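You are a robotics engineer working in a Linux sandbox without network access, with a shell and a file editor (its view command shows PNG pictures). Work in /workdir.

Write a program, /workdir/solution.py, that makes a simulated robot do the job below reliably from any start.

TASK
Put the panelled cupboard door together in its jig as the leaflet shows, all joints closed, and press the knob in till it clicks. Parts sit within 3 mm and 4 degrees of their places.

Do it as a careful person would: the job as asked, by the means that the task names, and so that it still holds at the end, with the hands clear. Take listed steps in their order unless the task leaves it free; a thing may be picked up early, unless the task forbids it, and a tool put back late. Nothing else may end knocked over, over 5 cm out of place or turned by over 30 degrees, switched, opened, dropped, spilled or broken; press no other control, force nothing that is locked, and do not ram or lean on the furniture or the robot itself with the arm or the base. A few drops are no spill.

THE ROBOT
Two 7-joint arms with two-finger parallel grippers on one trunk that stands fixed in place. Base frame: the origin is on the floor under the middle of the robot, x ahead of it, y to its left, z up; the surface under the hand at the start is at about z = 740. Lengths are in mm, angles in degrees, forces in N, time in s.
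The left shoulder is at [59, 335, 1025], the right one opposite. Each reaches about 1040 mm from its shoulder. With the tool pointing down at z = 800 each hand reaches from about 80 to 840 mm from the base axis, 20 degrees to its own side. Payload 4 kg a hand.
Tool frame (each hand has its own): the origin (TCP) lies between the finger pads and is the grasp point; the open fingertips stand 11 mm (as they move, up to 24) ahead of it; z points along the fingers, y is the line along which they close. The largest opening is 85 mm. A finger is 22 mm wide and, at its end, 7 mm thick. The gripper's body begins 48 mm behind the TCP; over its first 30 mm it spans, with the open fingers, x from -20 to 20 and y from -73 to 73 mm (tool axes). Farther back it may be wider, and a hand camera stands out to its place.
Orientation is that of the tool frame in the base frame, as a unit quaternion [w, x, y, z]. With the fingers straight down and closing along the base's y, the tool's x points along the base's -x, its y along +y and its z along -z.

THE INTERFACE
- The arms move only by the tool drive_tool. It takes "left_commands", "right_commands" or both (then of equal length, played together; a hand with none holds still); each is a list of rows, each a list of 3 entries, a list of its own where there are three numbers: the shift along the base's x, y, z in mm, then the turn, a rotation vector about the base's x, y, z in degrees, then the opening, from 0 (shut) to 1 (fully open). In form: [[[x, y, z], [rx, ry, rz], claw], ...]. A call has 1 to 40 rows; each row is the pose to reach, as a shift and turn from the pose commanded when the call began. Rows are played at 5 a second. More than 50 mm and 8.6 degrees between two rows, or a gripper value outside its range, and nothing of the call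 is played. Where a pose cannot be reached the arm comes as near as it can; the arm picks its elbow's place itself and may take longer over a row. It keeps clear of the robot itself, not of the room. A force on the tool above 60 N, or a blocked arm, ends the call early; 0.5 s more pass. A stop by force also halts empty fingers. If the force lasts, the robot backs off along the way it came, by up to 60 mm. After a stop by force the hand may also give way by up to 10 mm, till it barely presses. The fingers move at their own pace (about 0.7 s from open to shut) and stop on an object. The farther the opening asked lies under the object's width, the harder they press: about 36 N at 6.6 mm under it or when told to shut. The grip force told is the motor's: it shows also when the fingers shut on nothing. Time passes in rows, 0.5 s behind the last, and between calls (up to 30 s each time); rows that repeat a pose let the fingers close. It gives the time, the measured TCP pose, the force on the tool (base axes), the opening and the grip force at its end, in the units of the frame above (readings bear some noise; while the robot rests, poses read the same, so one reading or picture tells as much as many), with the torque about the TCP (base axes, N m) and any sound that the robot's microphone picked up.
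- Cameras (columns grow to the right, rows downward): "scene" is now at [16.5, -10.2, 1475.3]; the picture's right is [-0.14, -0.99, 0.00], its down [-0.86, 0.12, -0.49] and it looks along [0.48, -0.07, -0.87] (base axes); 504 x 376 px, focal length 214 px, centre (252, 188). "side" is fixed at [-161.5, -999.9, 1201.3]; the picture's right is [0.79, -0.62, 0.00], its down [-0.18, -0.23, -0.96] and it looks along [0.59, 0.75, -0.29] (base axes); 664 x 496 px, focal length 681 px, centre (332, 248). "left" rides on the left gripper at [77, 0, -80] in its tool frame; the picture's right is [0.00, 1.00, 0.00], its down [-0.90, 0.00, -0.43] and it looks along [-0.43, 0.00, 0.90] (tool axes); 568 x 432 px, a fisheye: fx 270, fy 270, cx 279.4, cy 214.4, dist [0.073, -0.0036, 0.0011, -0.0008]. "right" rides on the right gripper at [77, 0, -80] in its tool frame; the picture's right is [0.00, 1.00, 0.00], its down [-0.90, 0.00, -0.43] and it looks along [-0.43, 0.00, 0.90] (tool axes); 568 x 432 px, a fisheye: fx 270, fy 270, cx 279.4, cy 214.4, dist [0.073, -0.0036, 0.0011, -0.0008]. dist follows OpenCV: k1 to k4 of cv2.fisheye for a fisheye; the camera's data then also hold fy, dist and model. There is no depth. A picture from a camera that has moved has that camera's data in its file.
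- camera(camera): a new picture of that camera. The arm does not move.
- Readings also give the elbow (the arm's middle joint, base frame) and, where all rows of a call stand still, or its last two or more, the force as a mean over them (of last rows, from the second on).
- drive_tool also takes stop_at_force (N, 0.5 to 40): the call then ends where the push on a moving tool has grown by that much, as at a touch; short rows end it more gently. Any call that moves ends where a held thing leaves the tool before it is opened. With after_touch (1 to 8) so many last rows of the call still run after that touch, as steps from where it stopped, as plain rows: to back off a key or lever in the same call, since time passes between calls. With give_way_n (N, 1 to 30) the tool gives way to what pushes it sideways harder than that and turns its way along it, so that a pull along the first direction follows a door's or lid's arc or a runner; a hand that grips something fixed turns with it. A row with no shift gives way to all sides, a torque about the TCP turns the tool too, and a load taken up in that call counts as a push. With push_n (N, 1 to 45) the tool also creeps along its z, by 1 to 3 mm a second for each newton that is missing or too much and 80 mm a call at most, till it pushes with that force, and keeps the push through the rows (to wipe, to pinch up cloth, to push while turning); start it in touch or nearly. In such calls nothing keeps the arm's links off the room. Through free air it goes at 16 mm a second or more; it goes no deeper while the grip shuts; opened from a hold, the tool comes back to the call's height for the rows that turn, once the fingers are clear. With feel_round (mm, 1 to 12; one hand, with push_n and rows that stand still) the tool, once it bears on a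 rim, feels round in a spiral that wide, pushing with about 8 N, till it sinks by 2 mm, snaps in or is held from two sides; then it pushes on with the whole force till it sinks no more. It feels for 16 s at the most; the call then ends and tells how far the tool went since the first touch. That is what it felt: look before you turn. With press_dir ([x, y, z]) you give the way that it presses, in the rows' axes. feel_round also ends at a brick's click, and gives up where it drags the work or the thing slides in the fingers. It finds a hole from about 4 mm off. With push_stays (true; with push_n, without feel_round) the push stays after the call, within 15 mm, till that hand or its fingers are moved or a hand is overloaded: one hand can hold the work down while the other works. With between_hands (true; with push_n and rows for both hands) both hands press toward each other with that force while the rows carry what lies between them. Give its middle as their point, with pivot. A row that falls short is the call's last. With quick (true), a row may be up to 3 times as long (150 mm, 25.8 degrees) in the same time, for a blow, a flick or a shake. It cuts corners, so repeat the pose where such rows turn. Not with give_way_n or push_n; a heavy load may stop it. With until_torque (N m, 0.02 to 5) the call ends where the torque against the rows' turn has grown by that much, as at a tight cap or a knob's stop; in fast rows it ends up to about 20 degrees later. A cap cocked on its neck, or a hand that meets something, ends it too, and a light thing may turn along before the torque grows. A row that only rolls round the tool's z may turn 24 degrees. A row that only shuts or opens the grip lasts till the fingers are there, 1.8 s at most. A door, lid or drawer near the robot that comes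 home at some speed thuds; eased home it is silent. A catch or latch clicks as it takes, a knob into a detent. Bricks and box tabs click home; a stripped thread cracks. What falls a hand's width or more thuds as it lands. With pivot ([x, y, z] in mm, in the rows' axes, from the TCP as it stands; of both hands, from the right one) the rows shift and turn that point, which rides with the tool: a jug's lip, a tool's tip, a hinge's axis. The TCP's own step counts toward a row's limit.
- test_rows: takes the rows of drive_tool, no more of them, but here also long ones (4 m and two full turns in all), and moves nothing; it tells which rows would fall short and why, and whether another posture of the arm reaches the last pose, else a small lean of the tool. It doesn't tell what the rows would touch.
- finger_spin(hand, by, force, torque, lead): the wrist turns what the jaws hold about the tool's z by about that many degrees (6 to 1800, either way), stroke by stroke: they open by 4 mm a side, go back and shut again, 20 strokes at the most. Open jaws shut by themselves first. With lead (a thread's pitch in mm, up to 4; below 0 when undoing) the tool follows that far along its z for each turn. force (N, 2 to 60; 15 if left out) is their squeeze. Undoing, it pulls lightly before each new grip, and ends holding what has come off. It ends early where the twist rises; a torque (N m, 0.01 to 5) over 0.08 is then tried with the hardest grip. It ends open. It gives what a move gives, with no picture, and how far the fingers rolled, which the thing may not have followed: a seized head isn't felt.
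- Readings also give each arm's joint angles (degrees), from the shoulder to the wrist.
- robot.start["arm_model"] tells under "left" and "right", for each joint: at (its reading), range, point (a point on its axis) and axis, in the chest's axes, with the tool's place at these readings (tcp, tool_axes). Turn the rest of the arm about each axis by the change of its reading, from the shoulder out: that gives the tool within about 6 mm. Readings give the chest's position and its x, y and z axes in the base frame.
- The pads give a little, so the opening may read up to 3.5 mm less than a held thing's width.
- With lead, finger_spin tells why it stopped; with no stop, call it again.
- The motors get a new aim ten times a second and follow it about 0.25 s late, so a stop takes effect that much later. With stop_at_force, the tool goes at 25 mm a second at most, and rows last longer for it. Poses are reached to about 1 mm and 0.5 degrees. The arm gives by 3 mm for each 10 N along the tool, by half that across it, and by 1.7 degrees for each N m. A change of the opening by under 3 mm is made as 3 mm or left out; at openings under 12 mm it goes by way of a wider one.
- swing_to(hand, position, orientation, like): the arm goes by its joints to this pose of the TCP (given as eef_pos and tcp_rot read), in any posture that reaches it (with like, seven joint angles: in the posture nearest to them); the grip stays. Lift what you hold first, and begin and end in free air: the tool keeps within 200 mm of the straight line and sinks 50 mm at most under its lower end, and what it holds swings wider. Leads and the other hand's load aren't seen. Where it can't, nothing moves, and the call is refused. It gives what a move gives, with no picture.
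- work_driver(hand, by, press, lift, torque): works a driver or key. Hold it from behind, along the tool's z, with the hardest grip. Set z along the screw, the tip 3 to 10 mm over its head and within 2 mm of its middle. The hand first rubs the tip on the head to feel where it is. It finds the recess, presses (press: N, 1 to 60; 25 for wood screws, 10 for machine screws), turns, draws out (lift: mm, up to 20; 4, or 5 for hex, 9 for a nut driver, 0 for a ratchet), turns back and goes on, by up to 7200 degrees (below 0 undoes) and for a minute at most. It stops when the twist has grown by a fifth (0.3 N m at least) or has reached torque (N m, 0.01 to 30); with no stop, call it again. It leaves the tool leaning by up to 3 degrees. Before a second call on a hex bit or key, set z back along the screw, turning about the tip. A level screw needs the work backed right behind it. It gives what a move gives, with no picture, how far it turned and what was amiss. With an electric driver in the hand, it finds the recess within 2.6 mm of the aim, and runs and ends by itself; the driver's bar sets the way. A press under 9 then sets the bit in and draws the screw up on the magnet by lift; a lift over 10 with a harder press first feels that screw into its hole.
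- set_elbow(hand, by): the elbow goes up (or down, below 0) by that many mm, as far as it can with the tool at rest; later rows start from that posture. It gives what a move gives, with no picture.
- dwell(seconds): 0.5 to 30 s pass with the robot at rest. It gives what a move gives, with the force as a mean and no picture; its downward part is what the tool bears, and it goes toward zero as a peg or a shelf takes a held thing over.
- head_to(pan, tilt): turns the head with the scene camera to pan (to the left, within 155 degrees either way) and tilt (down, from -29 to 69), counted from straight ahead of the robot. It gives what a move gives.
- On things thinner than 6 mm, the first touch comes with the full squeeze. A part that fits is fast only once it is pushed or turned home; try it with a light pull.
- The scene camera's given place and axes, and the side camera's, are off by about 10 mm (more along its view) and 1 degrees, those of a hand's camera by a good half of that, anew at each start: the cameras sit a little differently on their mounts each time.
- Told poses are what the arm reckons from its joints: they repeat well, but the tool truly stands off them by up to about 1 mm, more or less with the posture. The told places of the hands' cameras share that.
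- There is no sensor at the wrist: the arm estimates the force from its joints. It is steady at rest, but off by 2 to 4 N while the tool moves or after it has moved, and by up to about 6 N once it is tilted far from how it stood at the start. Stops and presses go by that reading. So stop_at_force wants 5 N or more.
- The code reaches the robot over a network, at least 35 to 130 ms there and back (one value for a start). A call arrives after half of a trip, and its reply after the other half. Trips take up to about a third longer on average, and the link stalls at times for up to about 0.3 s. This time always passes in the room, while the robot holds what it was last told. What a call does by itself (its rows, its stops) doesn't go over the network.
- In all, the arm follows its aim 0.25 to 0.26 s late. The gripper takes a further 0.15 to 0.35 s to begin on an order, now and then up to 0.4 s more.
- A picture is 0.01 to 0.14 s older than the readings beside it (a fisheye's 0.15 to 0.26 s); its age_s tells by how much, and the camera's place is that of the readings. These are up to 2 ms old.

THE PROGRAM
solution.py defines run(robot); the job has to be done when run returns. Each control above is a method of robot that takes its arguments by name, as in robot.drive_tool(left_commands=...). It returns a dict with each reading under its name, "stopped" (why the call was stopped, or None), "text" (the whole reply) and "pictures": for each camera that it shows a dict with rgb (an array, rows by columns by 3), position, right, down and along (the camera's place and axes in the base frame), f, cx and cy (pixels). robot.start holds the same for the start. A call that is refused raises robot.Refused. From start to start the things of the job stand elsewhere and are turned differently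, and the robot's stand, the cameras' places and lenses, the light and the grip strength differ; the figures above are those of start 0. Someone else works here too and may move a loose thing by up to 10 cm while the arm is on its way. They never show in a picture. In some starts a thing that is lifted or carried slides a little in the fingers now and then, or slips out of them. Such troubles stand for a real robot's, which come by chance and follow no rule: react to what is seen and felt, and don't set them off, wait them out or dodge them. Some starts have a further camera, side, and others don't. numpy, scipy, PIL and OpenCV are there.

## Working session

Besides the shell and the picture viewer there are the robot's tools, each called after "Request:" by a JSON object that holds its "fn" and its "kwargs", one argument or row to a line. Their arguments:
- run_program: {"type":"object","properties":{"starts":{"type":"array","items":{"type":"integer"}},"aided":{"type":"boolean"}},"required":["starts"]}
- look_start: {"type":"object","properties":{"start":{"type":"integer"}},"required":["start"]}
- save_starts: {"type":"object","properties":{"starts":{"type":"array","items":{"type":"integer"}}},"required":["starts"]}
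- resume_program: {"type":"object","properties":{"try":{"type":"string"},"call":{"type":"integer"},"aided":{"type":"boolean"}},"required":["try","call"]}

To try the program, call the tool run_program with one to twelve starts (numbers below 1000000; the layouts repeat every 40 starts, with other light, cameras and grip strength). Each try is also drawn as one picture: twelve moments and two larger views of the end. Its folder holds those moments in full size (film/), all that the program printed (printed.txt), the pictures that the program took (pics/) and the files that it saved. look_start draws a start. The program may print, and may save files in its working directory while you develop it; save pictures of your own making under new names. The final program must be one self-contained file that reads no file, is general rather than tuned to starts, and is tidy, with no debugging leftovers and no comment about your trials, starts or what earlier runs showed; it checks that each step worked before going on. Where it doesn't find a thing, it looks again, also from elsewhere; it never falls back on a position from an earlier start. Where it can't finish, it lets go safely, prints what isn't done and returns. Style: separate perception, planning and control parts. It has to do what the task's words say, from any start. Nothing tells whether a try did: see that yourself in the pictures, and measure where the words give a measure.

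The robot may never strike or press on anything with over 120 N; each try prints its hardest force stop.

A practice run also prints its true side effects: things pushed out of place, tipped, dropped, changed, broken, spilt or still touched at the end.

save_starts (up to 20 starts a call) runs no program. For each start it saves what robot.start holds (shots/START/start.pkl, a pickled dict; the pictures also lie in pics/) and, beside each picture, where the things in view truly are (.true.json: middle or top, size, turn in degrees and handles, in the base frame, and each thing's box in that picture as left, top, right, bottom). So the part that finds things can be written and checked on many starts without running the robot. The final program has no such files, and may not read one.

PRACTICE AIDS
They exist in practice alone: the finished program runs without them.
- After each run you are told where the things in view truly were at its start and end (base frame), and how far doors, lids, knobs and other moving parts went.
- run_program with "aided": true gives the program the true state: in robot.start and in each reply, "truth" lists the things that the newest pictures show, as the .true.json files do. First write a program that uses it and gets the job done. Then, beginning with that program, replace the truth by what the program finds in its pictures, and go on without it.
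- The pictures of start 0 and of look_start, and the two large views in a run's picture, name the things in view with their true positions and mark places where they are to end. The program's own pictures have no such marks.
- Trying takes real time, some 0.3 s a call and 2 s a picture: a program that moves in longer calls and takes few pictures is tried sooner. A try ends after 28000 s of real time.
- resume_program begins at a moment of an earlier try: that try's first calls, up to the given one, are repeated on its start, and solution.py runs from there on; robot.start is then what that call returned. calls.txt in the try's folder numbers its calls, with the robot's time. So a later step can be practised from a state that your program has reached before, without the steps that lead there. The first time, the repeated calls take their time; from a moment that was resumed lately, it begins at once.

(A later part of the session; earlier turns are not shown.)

```bash
cd /workdir && wc -l src/*.py dev/*.py && cat src/p1_geometry.py
```

```text
   341 src/p1_geometry.py
   537 src/p2_perception.py
   629 src/p3_planning.py
   240 src/p4_control.py
   450 src/p5_job.py
    32 dev/base.py
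     7 dev/build.py
    61 dev/dbg.py
    80 dev/dims.py
    38 dev/geo.py
    21 dev/hooks.py
    14 dev/mont.py
    24 dev/survey0.py
    53 dev/tail.py
  2527 total
"""Assemble the panelled cupboard door in its jig and press the knob in.

Sections: geometry and models, perception, planning, control, the job.
Lengths are in mm, angles in degrees, forces in N.  Poses are 4 x 4 matrices.
"""
import itertools
from functools import lru_cache

import cv2
import numpy as np
from scipy import ndimage
from scipy.spatial import ConvexHull
from scipy.spatial.transform import Rotation

# =============================================================================
# Geometry and models
# =============================================================================

X, Y, Z = np.eye(3)


class Trouble(Exception):
    """A step did not work out."""


def unit(v):
    v = np.asarray(v, float)
    return v / (np.linalg.norm(v, axis=-1, keepdims=True) + 1e-12)


def pose(rotation, position=(0, 0, 0)):
    T = np.eye(4)
    T[:3, :3], T[:3, 3] = rotation, position
    return T


def frame(x, z, position=(0, 0, 0)):
    """The pose with this z axis whose x axis comes nearest to the given one."""
    z = unit(z)
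    y = unit(np.cross(z, x))
    return pose(np.column_stack([np.cross(y, z), y, z]), position)


def shift(vector):
    return pose(np.eye(3), vector)


def twist(six):
    return pose(Rotation.from_rotvec(np.array(six[3:], float), degrees=True).as_matrix(), six[:3])


def turn(axis, angle):
    return twist(np.r_[0, 0, 0, unit(axis) * angle])


def inv(T):
    return pose(T[:3, :3].T, -T[:3, :3].T @ T[:3, 3])


def apply(T, points):
    return np.asarray(points, float) @ T[:3, :3].T + T[:3, 3]


def about(point, T):
    """The rotation T carried out about a point."""
    return shift(point) @ T @ shift(-np.asarray(point))


def step_between(A, B):
    """Shift and rotation vector (base axes) that take pose A to pose B."""
    return B[:3, 3] - A[:3, 3], Rotation.from_matrix(B[:3, :3] @ A[:3, :3].T).as_rotvec(degrees=True)


def distance(A, B):
    """How far two poses are apart, as (mm, degrees)."""
    return tuple(float(np.linalg.norm(v)) for v in step_between(A, B))


def between(A, B, shares):
    """Poses along the straight way from A to B."""
    move, spin = step_between(A, B)
    shares = np.asarray(shares, float)[:, None]
    poses = np.tile(np.eye(4), (len(shares), 1, 1))
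    poses[:, :3, :3] = Rotation.from_rotvec(shares * spin, degrees=True).as_matrix() @ A[:3, :3]
    poses[:, :3, 3] = A[:3, 3] + shares * move
    return poses


def along_path(path, step, angle):
    """The poses of a path, at most so far apart, without its first."""
    pieces = []
    for A, B in zip(path, path[1:]):
        length, swing = distance(A, B)
        count = max(1, int(np.ceil(max(length / step, swing / angle))))
        pieces.append(between(A, B, np.arange(1, count + 1) / count))
    return np.concatenate(pieces)


class Solid:
    """A convex piece of a thing."""

    def __init__(self, vertices, material="wood"):
        self.vertices, self.material = np.asarray(vertices, float), material
        self.hull = ConvexHull(self.vertices)
        self.planes = np.unique(self.hull.equations.round(6), axis=0)

    def edges(self):
        """Each edge as its two ends and the normals of its two faces."""
        normals = self.hull.equations[:, :3]
        for i, (corners, neighbours) in enumerate(zip(self.hull.simplices, self.hull.neighbors)):
            for k, j in enumerate(neighbours):
                if j > i and normals[i] @ normals[j] < 0.9999:
                    yield (*self.vertices[np.delete(corners, k)], normals[i], normals[j])

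    def holds(self, points):
        return (points @ self.planes[:, :3].T + self.planes[:, 3]).max(1) < 0

    def hides(self, points, eye, margin=0.0):
        """Which of the points lie behind this solid as seen from the eye."""
        here = points @ self.planes[:, :3].T + self.planes[:, 3] - margin
        there = self.planes[:, :3] @ eye + self.planes[:, 3] - margin
        share = here / (here - there + 1e-9)
        enters = np.where(here > 0, np.where(there > 0, 2, share), 0).max(1)
        leaves = np.where((there > 0) & (here <= 0), share, 1).min(1)
        return enters < leaves


def block(xs, ys, zs, chamfer=0.0, material="wood"):
    corners = np.array(list(itertools.product(xs, ys, zs)), float)
    inward = np.sign(corners.mean(0) - corners) * chamfer
    return Solid(np.concatenate([corners + inward * (1 - axis) for axis in (X, Y, Z)]), material)


def turned(profile):
    """A solid of revolution about x, from (x, radius) pairs."""
    angles = np.radians(np.arange(0, 360, 15))
    return Solid([(x, r * np.cos(a), r * np.sin(a)) for x, r in profile for a in angles])


def span(half, middle=0.0):
    return middle - half, middle + half


class Shape:
    """Solids for seeing a thing, and boxes (low corner, high corner) for keeping clear of it."""

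    def __init__(self, solids, boxes=None, spacing=4.0, rings=(), has_edges=True):
        self.solids = solids
        if boxes is None:
            boxes = [(s.vertices.min(0), s.vertices.max(0)) for s in solids]
        self.boxes = np.array(boxes, float)
        self.radius = max(np.linalg.norm(s.vertices, axis=1).max() for s in solids)
        self.skin = np.concatenate([box_skin(low, high, 9.0) for low, high in self.boxes])
        if has_edges:
            rows = [self.sample(solid, spacing) for solid in solids] + list(rings)
            self.points, self.tangents, self.left, self.right = np.concatenate(rows).transpose(1, 0, 2)
            bend = (self.left * self.right).sum(1)
            self.creases = (bend < 0.3) | (bend > 0.99999)

    def sample(self, solid, spacing):
        """Points on the outer edges of a solid, with their tangents and face normals."""
        rows = []
        for a, b, left, right in solid.edges():
            length = np.linalg.norm(b - a)
            count = max(1, round(length / spacing)) if length > 1.5 else 0
            rows += [(a + (b - a) * (k + 0.5) / count, unit(b - a), left, right) for k in range(count)]
        rows = np.array(rows)
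        point, left, right = rows[:, 0], rows[:, 2], rows[:, 3]
        keep = np.ones(len(rows), bool)
        for other in self.solids:
            if other is not solid and other.material == solid.material:
                for probe in (unit(left - right), unit(right - left), left, right):
                    keep &= ~other.holds(point + 0.3 * probe - 0.02 * (left + right))
        return rows[keep]


def box_skin(low, high, spacing):
    """Points that cover the surface of a box."""
    axes = [np.linspace(a, b, int(np.ceil((b - a) / spacing)) + 1) for a, b in zip(low, high)]
    points = np.stack(np.meshgrid(*axes), -1).reshape(-1, 3)
    return points[(np.isclose(points, low) | np.isclose(points, high)).any(1)]


def ring(centre, radius, up):
    """Edge samples round the mouth of a hole that is bored along z."""
    angles = np.radians(np.arange(0, 360, 18))
    return np.array([(np.add(centre, radius * np.array([np.cos(a), np.sin(a), 0])),
                      (-np.sin(a), np.cos(a), 0), up, up) for a in angles], float)


class Body:
    """A thing of some shape at some pose."""

    def __init__(self, kind, T, shape=None):
        self.kind, self.T = kind, T
        self.shape = shape or SHAPES[kind]

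    @property
    def position(self):
        return self.T[:3, 3]

    def at(self, T):
        return Body(self.kind, T, self.shape)


# Stiles and rails have x along their length, y across it toward the groove, z through their
# thickness.  A panel has x across, y upward.  The knob has x from its head toward its pin.
WIDTH, THICKNESS = 36.0, 20.0
STILE_LENGTH, RAIL_LENGTH, RAIL_PITCH = 300.0, 110.0, 132.0
GROOVE_WIDTH, GROOVE_DEPTH = 7.6, 6.0
TENON_LENGTH, TENON_WIDTH, TENON_THICKNESS = 18.0, 23.7, 6.4
PANEL_WIDTH, PANEL_HEIGHT, PANEL_EDGE, PANEL_FIELD = 106.0, 121.0, 5.8, 13.8
HOLE_PLACE, HOLE_RADIUS = np.array([66.0, -3.0, THICKNESS / 2]), 3.7
HEAD_RADIUS, COLLAR, PIN_TIP = 14.4, 19.7, 31.5
PLATE, CHEEK = 10.0, 27.2
RACK_FLOOR, RACK_TOP, RACK_PITCH = 8.0, 21.8, 70.0
EASED = 0.15  # the bars' arrises are eased, so that their outlines look this much smaller


def grooved_bar(length, grooves):
    xs, edge, face = span(length / 2 - EASED), WIDTH / 2 - EASED, THICKNESS / 2 - EASED
    core = (-edge + GROOVE_DEPTH * (grooves > 1), edge - GROOVE_DEPTH * (grooves > 0))
    return [block(xs, span(edge), (GROOVE_WIDTH / 2, face)),
            block(xs, span(edge), (-face, -GROOVE_WIDTH / 2)),
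            block(xs, core, span(GROOVE_WIDTH / 2))]


def stile_shape(grooves, drilled=False):
    half = np.array([STILE_LENGTH, WIDTH, THICKNESS]) / 2
    return Shape(grooved_bar(STILE_LENGTH, grooves), [(-half, half)], 5.0,
                 [ring(HOLE_PLACE, HOLE_RADIUS, Z)] * drilled)


def rail_shape(grooves):
    half = np.array([RAIL_LENGTH, WIDTH, THICKNESS]) / 2
    tenons = np.array([half[0] + TENON_LENGTH - EASED, TENON_WIDTH / 2, TENON_THICKNESS / 2])
    ends = [block(xs, span(tenons[1]), span(tenons[2]), 0.8)
            for xs in ((half[0] - 1.5, tenons[0]), (-tenons[0], 1.5 - half[0]))]
    return Shape(grooved_bar(RAIL_LENGTH, grooves) + ends, [(-half, half), (-tenons, tenons)], 3.0)


def panel_shape():
    return Shape([block(span(PANEL_WIDTH / 2), span(PANEL_HEIGHT / 2), span(PANEL_EDGE / 2), 0.6),
                  block(span(34.1), span(43), span(PANEL_FIELD / 2), 2.3)])


def knob_shape():
    return Shape([turned([(-10.5, 5.5), (-7.9, 12), (0, HEAD_RADIUS), (3.9, 13.1), (8.9, 7)]),
                  turned([(7.9, 7), (13.8, 7)]), turned([(13.8, 7), (17.9, 9.3), (COLLAR, 9.3)]),
                  turned([(COLLAR - 1, 3.7), (PIN_TIP - 1.5, 3.7), (PIN_TIP, 2.4)])], spacing=2.0)


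def jig_shape():
    """The jig has its origin on the bench, under the middle of the door, and y along the door."""
    solids, zs = [block(span(44.8), span(171.8), (0, PLATE + 0.2), 0.0, "steel")], (PLATE, PLATE + CHEEK)
    for end in (-1, 1):
        solids.append(block(span(10.4), span(8.6, 159.5 * end), zs, 3.3))
        solids += [block(span(11.65, 22.25 * side), span(39.05, 129.15 * end), zs, 3.3) for side in (-1, 1)]
    return Shape(solids)


def rack_shape():
    slot = RACK_PITCH / 2
    parts = [span(55), span(slot - 3.55), (slot + 3.55, 55), (-55, -slot - 3.55)]
    heights = [(0, RACK_FLOOR)] + [(RACK_FLOOR, RACK_TOP)] * 3
    return Shape([block(xs, span(60), zs) for xs, zs in zip(parts, heights)])


def shelf_shape():
    """The shelf behind the jig, from the foot of its front edge, with room for the leaflet that leans on it."""
    solids = [block((0, 210), span(250), (62, 78))] + [block((10.4, 190), span(8.6, y), (0, 62)) for y in (-230, 230)]
    leaflet = [((x, -212, low), (210, 212, high)) for x, low, high in ((22, 78, 160), (73, 160, 250), (129, 250, 350))]
    return Shape(solids, [(s.vertices.min(0), s.vertices.max(0)) for s in solids] + leaflet, 10.0)


def obstacle(kind, T, xs, ys, zs):
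    return Body(kind, T, Shape([block(xs, ys, zs)], has_edges=False))


def make_shapes():
    return {"stile": stile_shape(0), "plain stile": stile_shape(1), "drilled stile": stile_shape(1, True),
            "rail": rail_shape(0), "end rail": rail_shape(1), "middle rail": rail_shape(2),
            "panel": panel_shape(), "knob": knob_shape(), "jig": jig_shape(), "rack": rack_shape(),
            "shelf": shelf_shape()}


SHAPES = make_shapes()
BENCH = 740.0


class Scene:
    """What stands where: the jig, things that are not to be touched, loose parts, and the door so far."""

    def __init__(self):
        self.jig = self.rack = None
        self.furniture, self.clutter, self.loose, self.door = [], [], [], {}
        self.bench = obstacle("bench", shift(Z * BENCH), (0, 1400), span(1400), (-200, 0))

    def standing(self):
        return [body for body in (self.jig, self.rack) if body] + self.furniture + list(self.door.values())

    def things(self, without=None):
        return self.standing() + [body for body in self.loose if body is not without]

    def obstacles(self, without=None):
        return [self.bench] + self.clutter + self.things(without)

FULL_GAP = 85.0
CAMERA = frame(Y, (-0.43, 0, 0.90), (77, 0, -80))
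DOWN = frame(-X, -Z)


def fingertip(gap):
    """How far the fingertips stand ahead of the TCP: the linkage moves them out as it shuts."""
    return np.sqrt(57.5 ** 2 - (gap / 2 - 5.5) ** 2) - 33.0


def finger_boxes(gap):
    tip, inner, boxes = fingertip(gap), gap / 2, []
    for half_x, (y0, y1), (z0, z1) in (
            (11, (inner, inner + 7.5), (tip - 7, tip)),
            (11, (inner, inner + 11), (tip - 20, tip - 7)),
            (11, (inner, inner + 14), (tip - 39, tip - 20)),
            (17, (inner, inner + 33), (tip - 60, tip - 39)),
            (20, (min(inner, 14), 58 + gap * 0.18), (-108, tip - 60))):
        boxes += [((-half_x, y0, z0), (half_x, y1, z1)), ((-half_x, -y1, z0), (half_x, -y0, z1))]
    return boxes


PALM_BOXES = [((-32, -38, -100), (32, 38, -70)), ((-38, -38, -200), (38, 38, -100)),
              ((-60, -22, -130), (-30, 22, -80)), ((30, -46, -195), (84, 46, -125))]
LENS_BOX = ((38, -22, -128), (102, 22, -76))


@lru_cache(maxsize=None)
def hand_shape(gap, own_view=False):
    """The gripper in its tool frame; a hand's own camera does not see its housing."""
    boxes = finger_boxes(gap) + PALM_BOXES[:3]
    if not own_view:
        boxes += [PALM_BOXES[3], LENS_BOX, ((-44, -44, -350), (44, 44, -200))]
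    return Shape([block(*zip(low, high)) for low, high in boxes], has_edges=False)
```

```bash
cd /workdir && cat src/p2_perception.py
```

```text
# =============================================================================
# Perception
# =============================================================================

class Lens:
    """What is learnt about one hand camera: how it sits on its mount, and its colour cast."""

    def __init__(self):
        self.mount = np.zeros(6)
        self.gains = np.ones(3, np.float32)


class View:
    """One picture of a hand camera, with the hands that stood in it."""

    def __init__(self, picture, lens, hands):
        self.lens, self.hands = lens, hands
        self.raw = np.asarray(picture["rgb"])
        self.told = frame(picture["right"], picture["along"], picture["position"])
        self.focal = np.array([picture["f"], picture.get("fy", picture["f"])], float)
        self.centre = np.array([picture["cx"], picture["cy"]], float)
        self.dist = np.array(picture["dist"], float)
        self.offset = np.zeros(6)

    @property
    def T(self):
        return self.told @ twist(self.lens.mount) @ twist(self.offset)

    def colours(self, blur=0.6):
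        return cv2.GaussianBlur(self.raw.astype(np.float32) * self.lens.gains, (0, 0), blur)

    def pixels(self, local):
        """Where points, given in the camera's frame, show in the fisheye picture."""
        radius = np.hypot(local[..., 0], local[..., 1]) + 1e-9
        angle = np.arctan2(radius, local[..., 2])
        bent = angle * np.polyval(np.r_[self.dist[::-1], 1], np.minimum(angle, 1.4) ** 2)
        return self.centre + self.focal * local[..., :2] * (bent / radius)[..., None]

    def project(self, points):
        return self.pixels(apply(inv(self.T), points))

    def covers(self, pixels, border=5):
        height, width = self.raw.shape[:2]
        inside = (pixels > border).all(-1) & (pixels < (width - border, height - border)).all(-1)
        return inside & (np.linalg.norm((pixels - self.centre) / self.focal, axis=-1) < 1.12)

    def sees(self, points, bodies=(), own=None):
        """Which points are in the picture with neither a hand nor one of the bodies before them."""
        seen = self.covers(self.project(points))
        for body in list(self.hands) + list(bodies):
            margin = 2.5 if body.kind == "hand" else 0.0 if body is own else 0.4
            seen[seen] = ~hidden(points[seen], self.T[:3, 3], body, margin)
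        return seen


def hidden(points, eye, body, margin):
    """Which points lie behind the body as seen from the eye."""
    to_body = inv(body.T)
    points, eye = apply(to_body, points), apply(to_body, eye)
    rays = points - eye
    nearest = eye + rays * np.clip(-(rays @ eye) / (rays * rays).sum(1), 0, 1)[:, None]
    open_rays = np.flatnonzero(np.linalg.norm(nearest, axis=1) < body.shape.radius + 2 * margin)
    result = np.zeros(len(points), bool)
    for solid in body.shape.solids:
        if not len(open_rays):
            break
        behind = solid.hides(points[open_rays], eye, margin)
        result[open_rays[behind]] = True
        open_rays = open_rays[~behind]
    return result


def lookup(image, pixels):
    """The image's values at pixel places of any array shape."""
    flat = pixels.reshape(-1, 2).astype(np.float32)
    padded = np.pad(flat, ((0, -len(flat) % 1024), (0, 0))).reshape(-1, 1024, 2)
    values = cv2.remap(image, padded, None, cv2.INTER_LINEAR, borderMode=cv2.BORDER_REPLICATE)
    return values.reshape((-1,) + image.shape[2:])[:len(flat)].reshape(pixels.shape[:-1] + image.shape[2:])


def warmth(rgb):
    """0 on the grey bench, 1 on any wood."""
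    return np.clip(((rgb[..., 0] - rgb[..., 2]) / (rgb.sum(-1) + 24) - 0.04) / 0.11, 0, 1)


def redness(rgb):
    """Hue of a warm colour: about 0.2 for yellow, 0.5 for oak and ash, 0.8 for walnut."""
    return (rgb[..., 0] - rgb[..., 1]) / np.maximum(rgb[..., 0] - rgb[..., 2], 6)


# ---- Fitting the models' edges to pictures ----------------------------------

class Free:
    """Bodies that a fit may move as one, with their spread along and about a frame's axes."""

    def __init__(self, bodies, spread, axes=None):
        self.bodies = [bodies] if isinstance(bodies, Body) else list(bodies)
        self.axes = shift(self.bodies[0].position) if axes is None else axes
        self.spread = np.array(spread, float)
        self.starts = [body.T for body in self.bodies]
        self.value = np.zeros(6)
        self.match = self.count = 0
        self.error = self.spread

    def set(self, value):
        self.value = value
        motion = self.axes @ twist(value) @ inv(self.axes)
        for body, start in zip(self.bodies, self.starts):
            body.T = motion @ start


class Edges:
    """The visible edge points of one body in one view, and how the picture changes across them."""

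    STEP = 0.5

    def __init__(self, view, colours, body, scene, reach):
        shape, to_camera = body.shape, inv(view.T)
        sight = unit(apply(inv(body.T), view.T[:3, 3]) - shape.points)
        facing = np.sort([(shape.left * sight).sum(1), (shape.right * sight).sum(1)], axis=0)
        outline = facing[0] < 0
        pick = np.flatnonzero((facing[1] > 0) & (outline | shape.creases & (facing[0] > 0.12)))
        outward = unit(shape.left + shape.right)
        probes = apply(body.T, shape.points[pick] + 0.15 * outward[pick])
        pick = pick[view.sees(probes, [b for b in scene if b is not body] + [body], body)]
        self.points, self.outline = apply(body.T, shape.points[pick]), outline[pick]
        self.local = apply(to_camera, self.points)
        self.rotation = to_camera[:3, :3]
        self.pixels = view.pixels(self.local)
        slope = np.stack([view.pixels(self.local + 0.1 * axis) - self.pixels for axis in np.eye(3)], -1) / 0.1
        turned_axes = (self.rotation @ body.T[:3, :3]).T
        tangents = np.einsum("nij,nj->ni", slope, shape.tangents[pick] @ turned_axes)
        self.weight = np.clip(np.linalg.norm(tangents, axis=1) / 1.2, 0.05, 1)
        tangents = unit(tangents)
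        normals = tangents[:, ::-1] * (1, -1)
        outside = np.einsum("nij,nj->ni", slope, outward[pick] @ turned_axes)
        self.normals = normals * np.where((normals * outside).sum(1) < 0, -1, 1)[:, None]
        self.gradient = np.einsum("ni,nij->nj", self.normals, slope)
        self.offsets = np.arange(-reach, reach + 0.01, self.STEP)
        self.strength = np.zeros((0, len(self.offsets)))
        if len(pick):
            self.measure(colours, tangents)

    def measure(self, colours, tangents):
        offsets = np.r_[self.offsets[0] - self.STEP, self.offsets, self.offsets[-1] + self.STEP]
        places = (self.pixels[:, None, None] + offsets[None, :, None, None] * self.normals[:, None, None]
                  + np.arange(-2, 3)[None, None, :, None] * tangents[:, None, None])
        rgb = lookup(colours, places).mean(2)
        grey, tint, warm = rgb.mean(-1), rgb[..., 0] - rgb[..., 2], warmth(rgb)
        change = np.hypot(grey[:, 2:] - grey[:, :-2], tint[:, 2:] - tint[:, :-2])
        self.strength = change / (ndimage.uniform_filter1d(grey, 9, axis=1)[:, 1:-1] + 25)
        self.leaves_wood = (warm[:, :-2] - warm[:, 2:]) * self.outline[:, None]

    def by_body(self, free):
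        """Pixels that each point moves along its normal for each of the body's six freedoms."""
        gradient = self.gradient @ self.rotation @ free.axes[:3, :3]
        arm = apply(inv(free.axes), self.points) - free.value[:3]
        return np.hstack([gradient, np.radians(np.cross(arm, gradient))])

    def by_camera(self):
        return -np.hstack([self.gradient, np.radians(np.cross(self.local, self.gradient))])

    def evidence(self):
        """How much each place along each normal looks like the edge that is sought."""
        return np.minimum(self.strength / 0.10, 1) + np.clip(self.leaves_wood / 0.25, -0.7, 1)

    def peaks(self):
        """Sub-pixel places and strengths of the edges along each normal."""
        before, here, after = self.strength[:, :-2], self.strength[:, 1:-1], self.strength[:, 2:]
        is_peak = (here > before) & (here >= after) & (here > 0.022) & (self.leaves_wood[:, 1:-1] > -0.12)
        places = self.offsets[1:-1] + self.STEP * 0.5 * (before - after) / np.minimum(before - 2 * here + after, -1e-9)
        return np.where(is_peak, places, 99.0), np.where(is_peak, np.minimum(here / 0.08, 1.5), 0.0)


def best_move(edge_sets, slopes, spread, reach):
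    """Search widely for the motion that lays the most edge points on edges of the pictures."""
    evidence = np.concatenate([e.evidence() * e.weight[:, None] for e in edge_sets]).astype(np.float32)
    slopes = np.concatenate(slopes)
    if len(slopes) < 8:
        return np.zeros(6)
    thin = slice(None, None, len(slopes) // 500 + 1)
    evidence, slopes = evidence[thin], slopes[thin]
    rows, random = np.arange(len(slopes)), np.random.default_rng(0)
    best = np.zeros((1, 6))
    for scale, blur in ((1.0, 2.0), (0.4, 1.4), (0.16, 0.9), (0.06, 0.5)):
        soft = np.pad(ndimage.gaussian_filter1d(evidence, blur / Edges.STEP, axis=1), ((0, 0), (1, 1)))
        tried = np.repeat(best, 2400 // len(best), axis=0)
        tried = np.concatenate([best, tried + random.normal(size=tried.shape) * spread * scale])
        columns = np.clip(np.rint((tried @ slopes.T + reach) / Edges.STEP) + 1, 0, soft.shape[1] - 1)
        score = soft[rows, columns.astype(int)].mean(1) * (1 - 0.008 * ((tried / spread) ** 2).sum(1))
        best = tried[np.argsort(-score)[:24]]
    return best[0]


def search(views, free, scene, reach=16):
    """Bring a body from a rough pose near enough for a fit."""
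    sets = [Edges(view, view.colours(), body, scene, reach) for view in views for body in free.bodies]
    sets = [e for e in sets if len(e.points)]
    if sets:
        free.set(free.value + best_move(sets, [e.by_body(free) for e in sets], free.spread, reach))


def search_camera(view, bodies, scene, spread, reach=16):
    """Move a view's camera so that the bodies lie on their edges."""
    sets = [e for e in (Edges(view, view.colours(), body, scene, reach) for body in bodies) if len(e.points)]
    if sets:
        view.offset = view.offset + best_move(sets, [e.by_camera() for e in sets], np.array(spread), reach)


ARM_SPREAD = np.array([0.5, 0.5, 0.5, 0.12, 0.12, 0.12])
MOUNT_SPREAD = np.array([6.0, 6.0, 9.0, 1.0, 1.0, 1.0])


def fit(views, frees, scene, lenses=(), windows=(2.5, 1.5, 1.0)):
    """Adjust bodies, camera places and perhaps camera mounts till models and pictures agree.

    Each free body learns the share of its edge points that found an edge, their number, and
    the likely error of its pose.
    """
    spreads = np.concatenate([f.spread for f in frees] + [ARM_SPREAD] * len(views) + [MOUNT_SPREAD] * len(lenses))
    colours = [view.colours() for view in views]
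    for window in windows:
        slopes, places, strengths, weights, owners = [], [], [], [], []
        for v, view in enumerate(views):
            for f, free in enumerate(frees):
                for body in free.bodies:
                    edges = Edges(view, colours[v], body, scene, np.ceil(2 * window + 1))
                    if not len(edges.points):
                        continue
                    slope = np.zeros((len(edges.points), len(spreads) // 6, 6))
                    slope[:, f], slope[:, len(frees) + v] = edges.by_body(free), edges.by_camera()
                    if view.lens in lenses:
                        slope[:, len(frees) + len(views) + lenses.index(view.lens)] = edges.by_camera()
                    place, strength = edges.peaks()
                    slopes.append(slope.reshape(len(slope), -1))
                    places.append(place)
                    strengths.append(strength)
                    weights.append(edges.weight * np.where(edges.outline, 1.0, 0.5))
                    owners.append(np.full(len(slope), f))
        if not slopes:
            return
        slopes, places, strengths, weights, owners = map(np.concatenate, (slopes, places, strengths, weights, owners))
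        values = np.concatenate([f.value for f in frees] + [v.offset for v in views] + [c.mount for c in lenses])
        change, rows = np.zeros(len(values)), np.arange(len(slopes))
        for width in window * np.array([1.0, 0.8, 0.6, 0.5, 0.4]):
            misses = places - (slopes @ change)[:, None]
            chosen = (strengths / (1 + (misses / width) ** 2) ** 2).argmax(1)
            miss = misses[rows, chosen]
            trust = weights * np.minimum(strengths[rows, chosen], 1) / (1 + (miss / width) ** 2) ** 2 / 0.6 ** 2
            stiffness = slopes.T @ (slopes * trust[:, None]) + np.diag(spreads ** -2)
            change += np.linalg.solve(stiffness, slopes.T @ (trust * miss) - (values + change) / spreads ** 2)
        values = (values + change).reshape(-1, 6)
        errors = np.sqrt(np.diag(np.linalg.inv(stiffness))).reshape(-1, 6)
        for f, free in enumerate(frees):
            free.set(values[f])
            mine = owners == f
            free.count, free.error = int(mine.sum()), errors[f]
            free.match = float((weights * (np.abs(miss) < 0.9))[mine].sum() / (weights[mine].sum() + 1e-9))
        for view, value in zip(views, values[len(frees):]):
            view.offset = value
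        for lens, value in zip(lenses, values[len(frees) + len(views):]):
            lens.mount = value


# ---- Finding things on the bench ---------------------------------------------

CELL = 2.0
MAP_X, MAP_Y = np.arange(230, 1010, CELL), np.arange(-680, 640, CELL)


def level_points(height):
    xs, ys = np.meshgrid(MAP_X, MAP_Y, indexing="ij")
    return np.stack([xs, ys, np.full(xs.shape, float(height))], -1)


def level_colours(view, height, bodies=()):
    """The picture laid on a level plane, and where it shows that plane."""
    points = level_points(height)
    coarse = points[::4, ::4]
    seen = view.sees(coarse.reshape(-1, 3), bodies).reshape(coarse.shape[:2])
    seen = ndimage.binary_erosion(seen, border_value=1).repeat(4, 0).repeat(4, 1)[:len(MAP_X), :len(MAP_Y)]
    steep = np.linalg.norm(points[..., :2] - view.T[:2, 3], axis=-1) < 1.9 * (view.T[2, 3] - height)
    return lookup(view.colours(0.8), view.project(points)), seen & steep


def balance(lens, views):
    """Set a camera's gains so that the bench, which fills most of its pictures, comes out grey."""
    samples = []
    for view in views:
        rgb, seen = level_colours(view, BENCH)
        samples.append(rgb[seen & (np.abs(MAP_Y) < 330) & (np.abs(MAP_X - 600) < 220)[:, None]])
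    samples = np.concatenate(samples)
    cast = np.median(samples / (samples.mean(1, keepdims=True) + 1), axis=0)
    lens.gains = (lens.gains * cast.mean() / cast).astype(np.float32)


class Slice:
    """What all views agree on at one height: wood shows only where it truly fills that level."""

    def __init__(self, views, height, bodies=()):
        layers = [level_colours(view, height, bodies) for view in views]
        rgb, seen = (np.array(part) for part in zip(*layers))
        self.seen = seen.any(0)
        warm = np.where(seen, warmth(rgb), 2.0)
        self.warm = np.where(self.seen, warm.min(0), 0).astype(np.float32)
        self.rgb = (rgb * seen[..., None]).sum(0) / np.maximum(seen.sum(0), 1)[..., None]
        hue = redness(self.rgb)
        self.oak = (self.warm * np.clip((0.20 - np.abs(hue - 0.46)) / 0.05, 0, 1)).astype(np.float32)
        self.walnut = (self.warm * np.clip((hue - 0.58) / 0.05, 0, 1)).astype(np.float32)


def stencil(rectangles, rim, yaw):
    """A kernel that scores 1 where the rectangles (xs, ys) are filled and their rim is empty."""
    size = int((max(np.hypot(np.abs(xs).max(), np.abs(ys).max()) for xs, ys in rectangles) + rim) / CELL) + 2
    grid = np.stack(np.meshgrid(*[np.arange(-size, size + 1) * CELL] * 2, indexing="ij"), -1)
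    local = grid @ turn(Z, yaw)[:2, :2]
    outside = np.min([np.maximum(np.abs(local[..., 0] - np.mean(xs)) - np.ptp(xs) / 2,
                                 np.abs(local[..., 1] - np.mean(ys)) - np.ptp(ys) / 2) for xs, ys in rectangles], 0)
    inner = np.clip(-outside / CELL, 0, 1)
    outer = np.clip(outside / CELL - 0.5, 0, 1) * (outside < rim)
    return (inner / inner.sum() - outer / outer.sum()).astype(np.float32)


def best_matches(image, rectangles, yaws, count=1, rim=12.0, apart=25.0, least=0.4):
    """The places on a map that fit an outline best, as (score, pose on the floor)."""
    scores = np.array([cv2.filter2D(image, -1, stencil(rectangles, rim, yaw), borderType=cv2.BORDER_CONSTANT)
                       for yaw in yaws])
    best, found, places = scores.max(0), [], level_points(0)
    while len(found) < count and best.max() > least:
        cell = np.unravel_index(best.argmax(), best.shape)
        T = shift(places[cell]) @ turn(Z, yaws[scores[(slice(None), *cell)].argmax()])
        found.append((float(best[cell]), T))
        best[footprint(T, rectangles, apart)] = 0
    return found


def footprint(T, rectangles, margin):
    """The map's cells within a margin of rectangles that lie at this pose."""
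    local = apply(inv(T), level_points(T[2, 3]))
    return np.any([(np.abs(local[..., 0] - np.mean(xs)) < np.ptp(xs) / 2 + margin)
                   & (np.abs(local[..., 1] - np.mean(ys)) < np.ptp(ys) / 2 + margin) for xs, ys in rectangles], 0)


def outline(shape, first=0):
    return [((low[0], high[0]), (low[1], high[1])) for low, high in shape.boxes[first:]]


def find_jig(views):
    """A rough pose of the jig from views whose cameras are not yet calibrated."""
    layers = [level_colours(view, BENCH + PLATE + CHEEK - 4) for view in views]
    wood = sum(warmth(rgb) * seen for rgb, seen in layers) / np.maximum(sum(seen for _, seen in layers), 1)
    found = best_matches(wood.astype(np.float32), outline(SHAPES["jig"], 1), np.arange(-24, 25, 3.0), rim=20, least=0.3)
    return Body("jig", shift(Z * BENCH) @ found[0][1]) if found else None


def calibrate(views, jig, lenses):
    """Learn the cameras' mounts and the jig's pose from views of the jig from many sides."""
    free = Free(jig, [8, 8, 0.15, 0.05, 0.05, 2])
    for spread in ([6, 6, 8, 0.7, 0.7, 1.5], [2, 2, 3, 0.3, 0.3, 0.5]):
        for view in views:
            search_camera(view, [jig], [jig], spread)
        fit(views, [free], [jig], lenses, (2.5,))
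        for view in views:
            view.offset = np.zeros(6)
    fit(views, [free], [jig], lenses)
    return free.match


FLAT = (3, 3, 0.2, 0.1, 0.1, 2.5)
ANYHOW = (4, 4, 4, 7, 7, 5)
SURE = 0.6


def nearest_views(views, body, things, count=6):
    """The views that show most of a body, and largest."""
    others = [thing for thing in things if thing is not body]
    points = apply(body.T, body.shape.skin[::len(body.shape.skin) // 24 + 1])
    worth = [view.sees(points, others).mean() / np.linalg.norm(view.T[:3, 3] - body.position) for view in views]
    return [views[k] for k in np.argsort(worth)[::-1][:count] if worth[k] > 0]


def locate(views, body, things, spread, axes=None, reach=16):
    """Fit a body to the views from a rough pose; gives the share of its edges that were found."""
    views = nearest_views(views, body, things)
    free = Free(body, spread, axes)
    if reach:
        search(views, free, things, reach)
    fit(views, [free], things)
    return free.match if free.count > 20 else 0.0


def likeliest(views, guesses, things):
    """Of several (body, spread, handicap) guesses, the body that fits best, if any does."""
    scored = [(locate(views, body, things, spread), handicap, body) for body, spread, handicap in guesses]
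    scored = [(match - handicap, body) for match, handicap, body in scored if match > SURE]
    return max(scored, key=lambda pair: pair[0])[1] if scored else None


def find_furniture(views, scene):
    """Find the shelf behind the jig and the rack beside it."""
    shelf = Body("shelf", scene.jig.T @ shift((210, 30, 0)))
    locate(views, shelf, [scene.jig], (10, 10, 0.2, 0.1, 0.1, 1))
    scene.furniture = [shelf]
    level = Slice(views, BENCH + RACK_TOP - 4)
    guesses = best_matches(level.oak, outline(SHAPES["rack"])[:1], np.arange(-20, 21, 5.0), count=3, least=0.3)
    for _, T in guesses:
        rack = Body("rack", shift(Z * BENCH) @ T)
        if locate(views, rack, scene.standing() + racked_panels(rack), (6, 4, 0.2, 0.1, 0.1, 2.5)) > SURE:
            scene.rack = rack
            return


def racked_panels(rack):
    return [Body("panel", rack.T @ frame(-Y, -X, (x, 0, RACK_FLOOR + PANEL_HEIGHT / 2))) for x in span(RACK_PITCH / 2)]


def bar_guesses(kind, T):
    """A bar whose outline is at T lies flat, or stands on its edge, or leans on something."""
    return [(Body(kind, shift(Z * (BENCH + THICKNESS / 2)) @ T), FLAT, 0.0),
            (Body(kind, shift(Z * (BENCH + WIDTH / 2)) @ T @ turn(X, 90)), FLAT, 0.05),
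            (Body(kind, shift(Z * (BENCH + THICKNESS / 2 + 6)) @ T), ANYHOW, 0.1)]


def find_bars(views, image, kind, count, things):
    """Up to so many stiles or rails on a map of wood; what is found is wiped off the map."""
    found, shape = [], outline(SHAPES[kind])
    for _, T in best_matches(image, shape, np.arange(0, 180, 3.0), count + 2, apart=8, least=0.45):
        if len(found) == count:
            break
        guesses = bar_guesses(kind, T)
        bar = guesses[0][0]
        if locate(views, bar, things + found, FLAT) < 0.82:
            bar = likeliest(views, guesses, things + found)
        if bar:
            found.append(bar)
            image[footprint(bar.T if abs(bar.T[2, 2]) > 0.7 else T, shape, 5)] = 0
    return found


KNOB_LYING = shift(Z * (BENCH + 14)) @ turn(Y, 14)


def knob_guesses(place):
    """A knob whose blot is at this place lies with its pin to some side, or stands on its head."""
    centre = shift(np.r_[place[:2], 0])
    lying = [centre @ turn(Z, yaw) @ shift(-5 * X) @ KNOB_LYING for yaw in range(0, 360, 45)]
    standing = centre @ shift(Z * (BENCH + 10.5)) @ turn(Y, -90)
    return [(Body("knob", T), (3, 3, 1.5, 6, 6, 16), 0.0) for T in lying] + [(Body("knob", standing), (3, 3, 1, 3, 3, 1), 0.0)]


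def blots(mask, least, most=np.inf):
    """The map's cells of each connected patch whose area lies between the bounds."""
    labels, count = ndimage.label(ndimage.binary_opening(mask))
    patches = [labels == k + 1 for k in range(count)]
    return sorted((p for p in patches if least < p.sum() * CELL ** 2 < most), key=np.sum, reverse=True)


def knob_places(level, unexplained):
    patches = blots((level.warm > 0.35) & unexplained, 160, 1500)
    patches = [p for p in patches if level.walnut[p].mean() > 0.5 * level.warm[p].mean()]
    return [level_points(BENCH + 12)[patch].mean(0) for patch in patches]


def unexplained(scene, margin):
    """The part of the map, before the shelf's back, that no known thing covers."""
    free = np.broadcast_to((MAP_X < scene.jig.position[0] + 260)[:, None], (len(MAP_X), len(MAP_Y))).copy()
    for body in scene.things():
        for low, high in body.shape.boxes[body.kind == "jig":]:
            corners = apply(body.T, list(itertools.product(*zip(low, high))))
            if corners[:, 2].min() < BENCH + 30:
                free &= ~footprint(*floor_rectangle(corners), margin)
    return free


def floor_rectangle(points):
    """The smallest rectangle on the floor under the points, as a pose and an outline."""
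    centre, size, angle = cv2.minAreaRect(points[:, :2].astype(np.float32))
    return shift((*centre, 0)) @ turn(Z, angle), [(span(size[0] / 2), span(size[1] / 2))]


def find_clutter(level, scene):
    """Boxes round everything coloured on the bench that is not a known thing."""
    clutter = []
    for patch in blots((level.warm > 0.4) & unexplained(scene, 9), 300):
        T, [(xs, ys)] = floor_rectangle(level_points(0)[patch])
        height = 48 if min(xs[1], ys[1]) > 40 else 24
        clutter.append(obstacle("clutter", shift(Z * BENCH) @ T, span(xs[1] + 2), span(ys[1] + 2), (0, height)))
    return clutter


# ---- Telling the parts apart -------------------------------------------------

def edge_face(bar, side, across):
    """Points on one of a bar's two long edges: stations along it by the given places across it."""
    reach = bar.shape.boxes[0, 1, 0] - 8
    grid = np.broadcast_arrays(np.linspace(-reach, reach, 24)[:, None], side * (WIDTH / 2 + 0.1), np.array(across)[None])
    return apply(bar.T, np.stack(grid, -1))


def groove_sign(views, bar, side, things):
    """Whether an edge is grooved (1) or plain (-1); 0 where no view shows it well enough."""
    across = np.arange(-8, 8.1, 0.5)
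    points, votes = edge_face(bar, side, across), []
    for view in views:
        pixels = view.project(points)
        along, over = unit(np.gradient(pixels[:, 16], axis=0)), pixels[:, -1] - pixels[:, 0]
        tall = np.abs(over[:, 0] * along[:, 1] - over[:, 1] * along[:, 0])
        good = (tall > 12) & view.sees(points[:, ::8].reshape(-1, 3), things, bar).reshape(len(points), -1).all(1)
        if good.sum() >= 6:
            shade = np.log(lookup(view.colours(0.4), pixels[good]).mean((0, 2)) + 6)
            votes.append((tall[good].mean(), groove_depth(across, shade)))
    if not votes:
        return 0
    depth = max(votes)[1]
    return 1 if depth > 0.16 else -1 if depth < 0.08 else 0


def groove_depth(across, shade):
    """How much darker the middle of an edge gets than the line between its lips."""
    lips = [shade[np.abs(across - place) <= 1].mean() for place in (-6, 6)]
    return float((np.interp(across, (-6, 6), lips) - shade)[np.abs(across) <= 3.5].max())


def hole_sign(views, stile, things):
    """Whether the stile, if it lies so, shows its hole (1), plainly does not (-1), or that is unseen (0)."""
    angles = np.radians(np.arange(0, 360, 45))
    circle = np.column_stack([np.cos(angles), np.sin(angles), 0 * angles])
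    points = apply(stile.T, HOLE_PLACE + 0.2 * Z + np.concatenate([1.2 * circle, 7.5 * circle]))
    shades = []
    for view in views:
        sight = view.T[:3, 3] - points.mean(0)
        if unit(sight) @ stile.T[:3, 2] > 0.5 and np.linalg.norm(sight) < 400 and view.sees(points, things, stile).all():
            grey = lookup(view.colours(0.4), view.project(points)).mean(1)
            shades.append(grey[:8].mean() / np.median(grey[8:]))
    return 0 if not shades else 1 if np.median(shades) < 0.75 else -1
```

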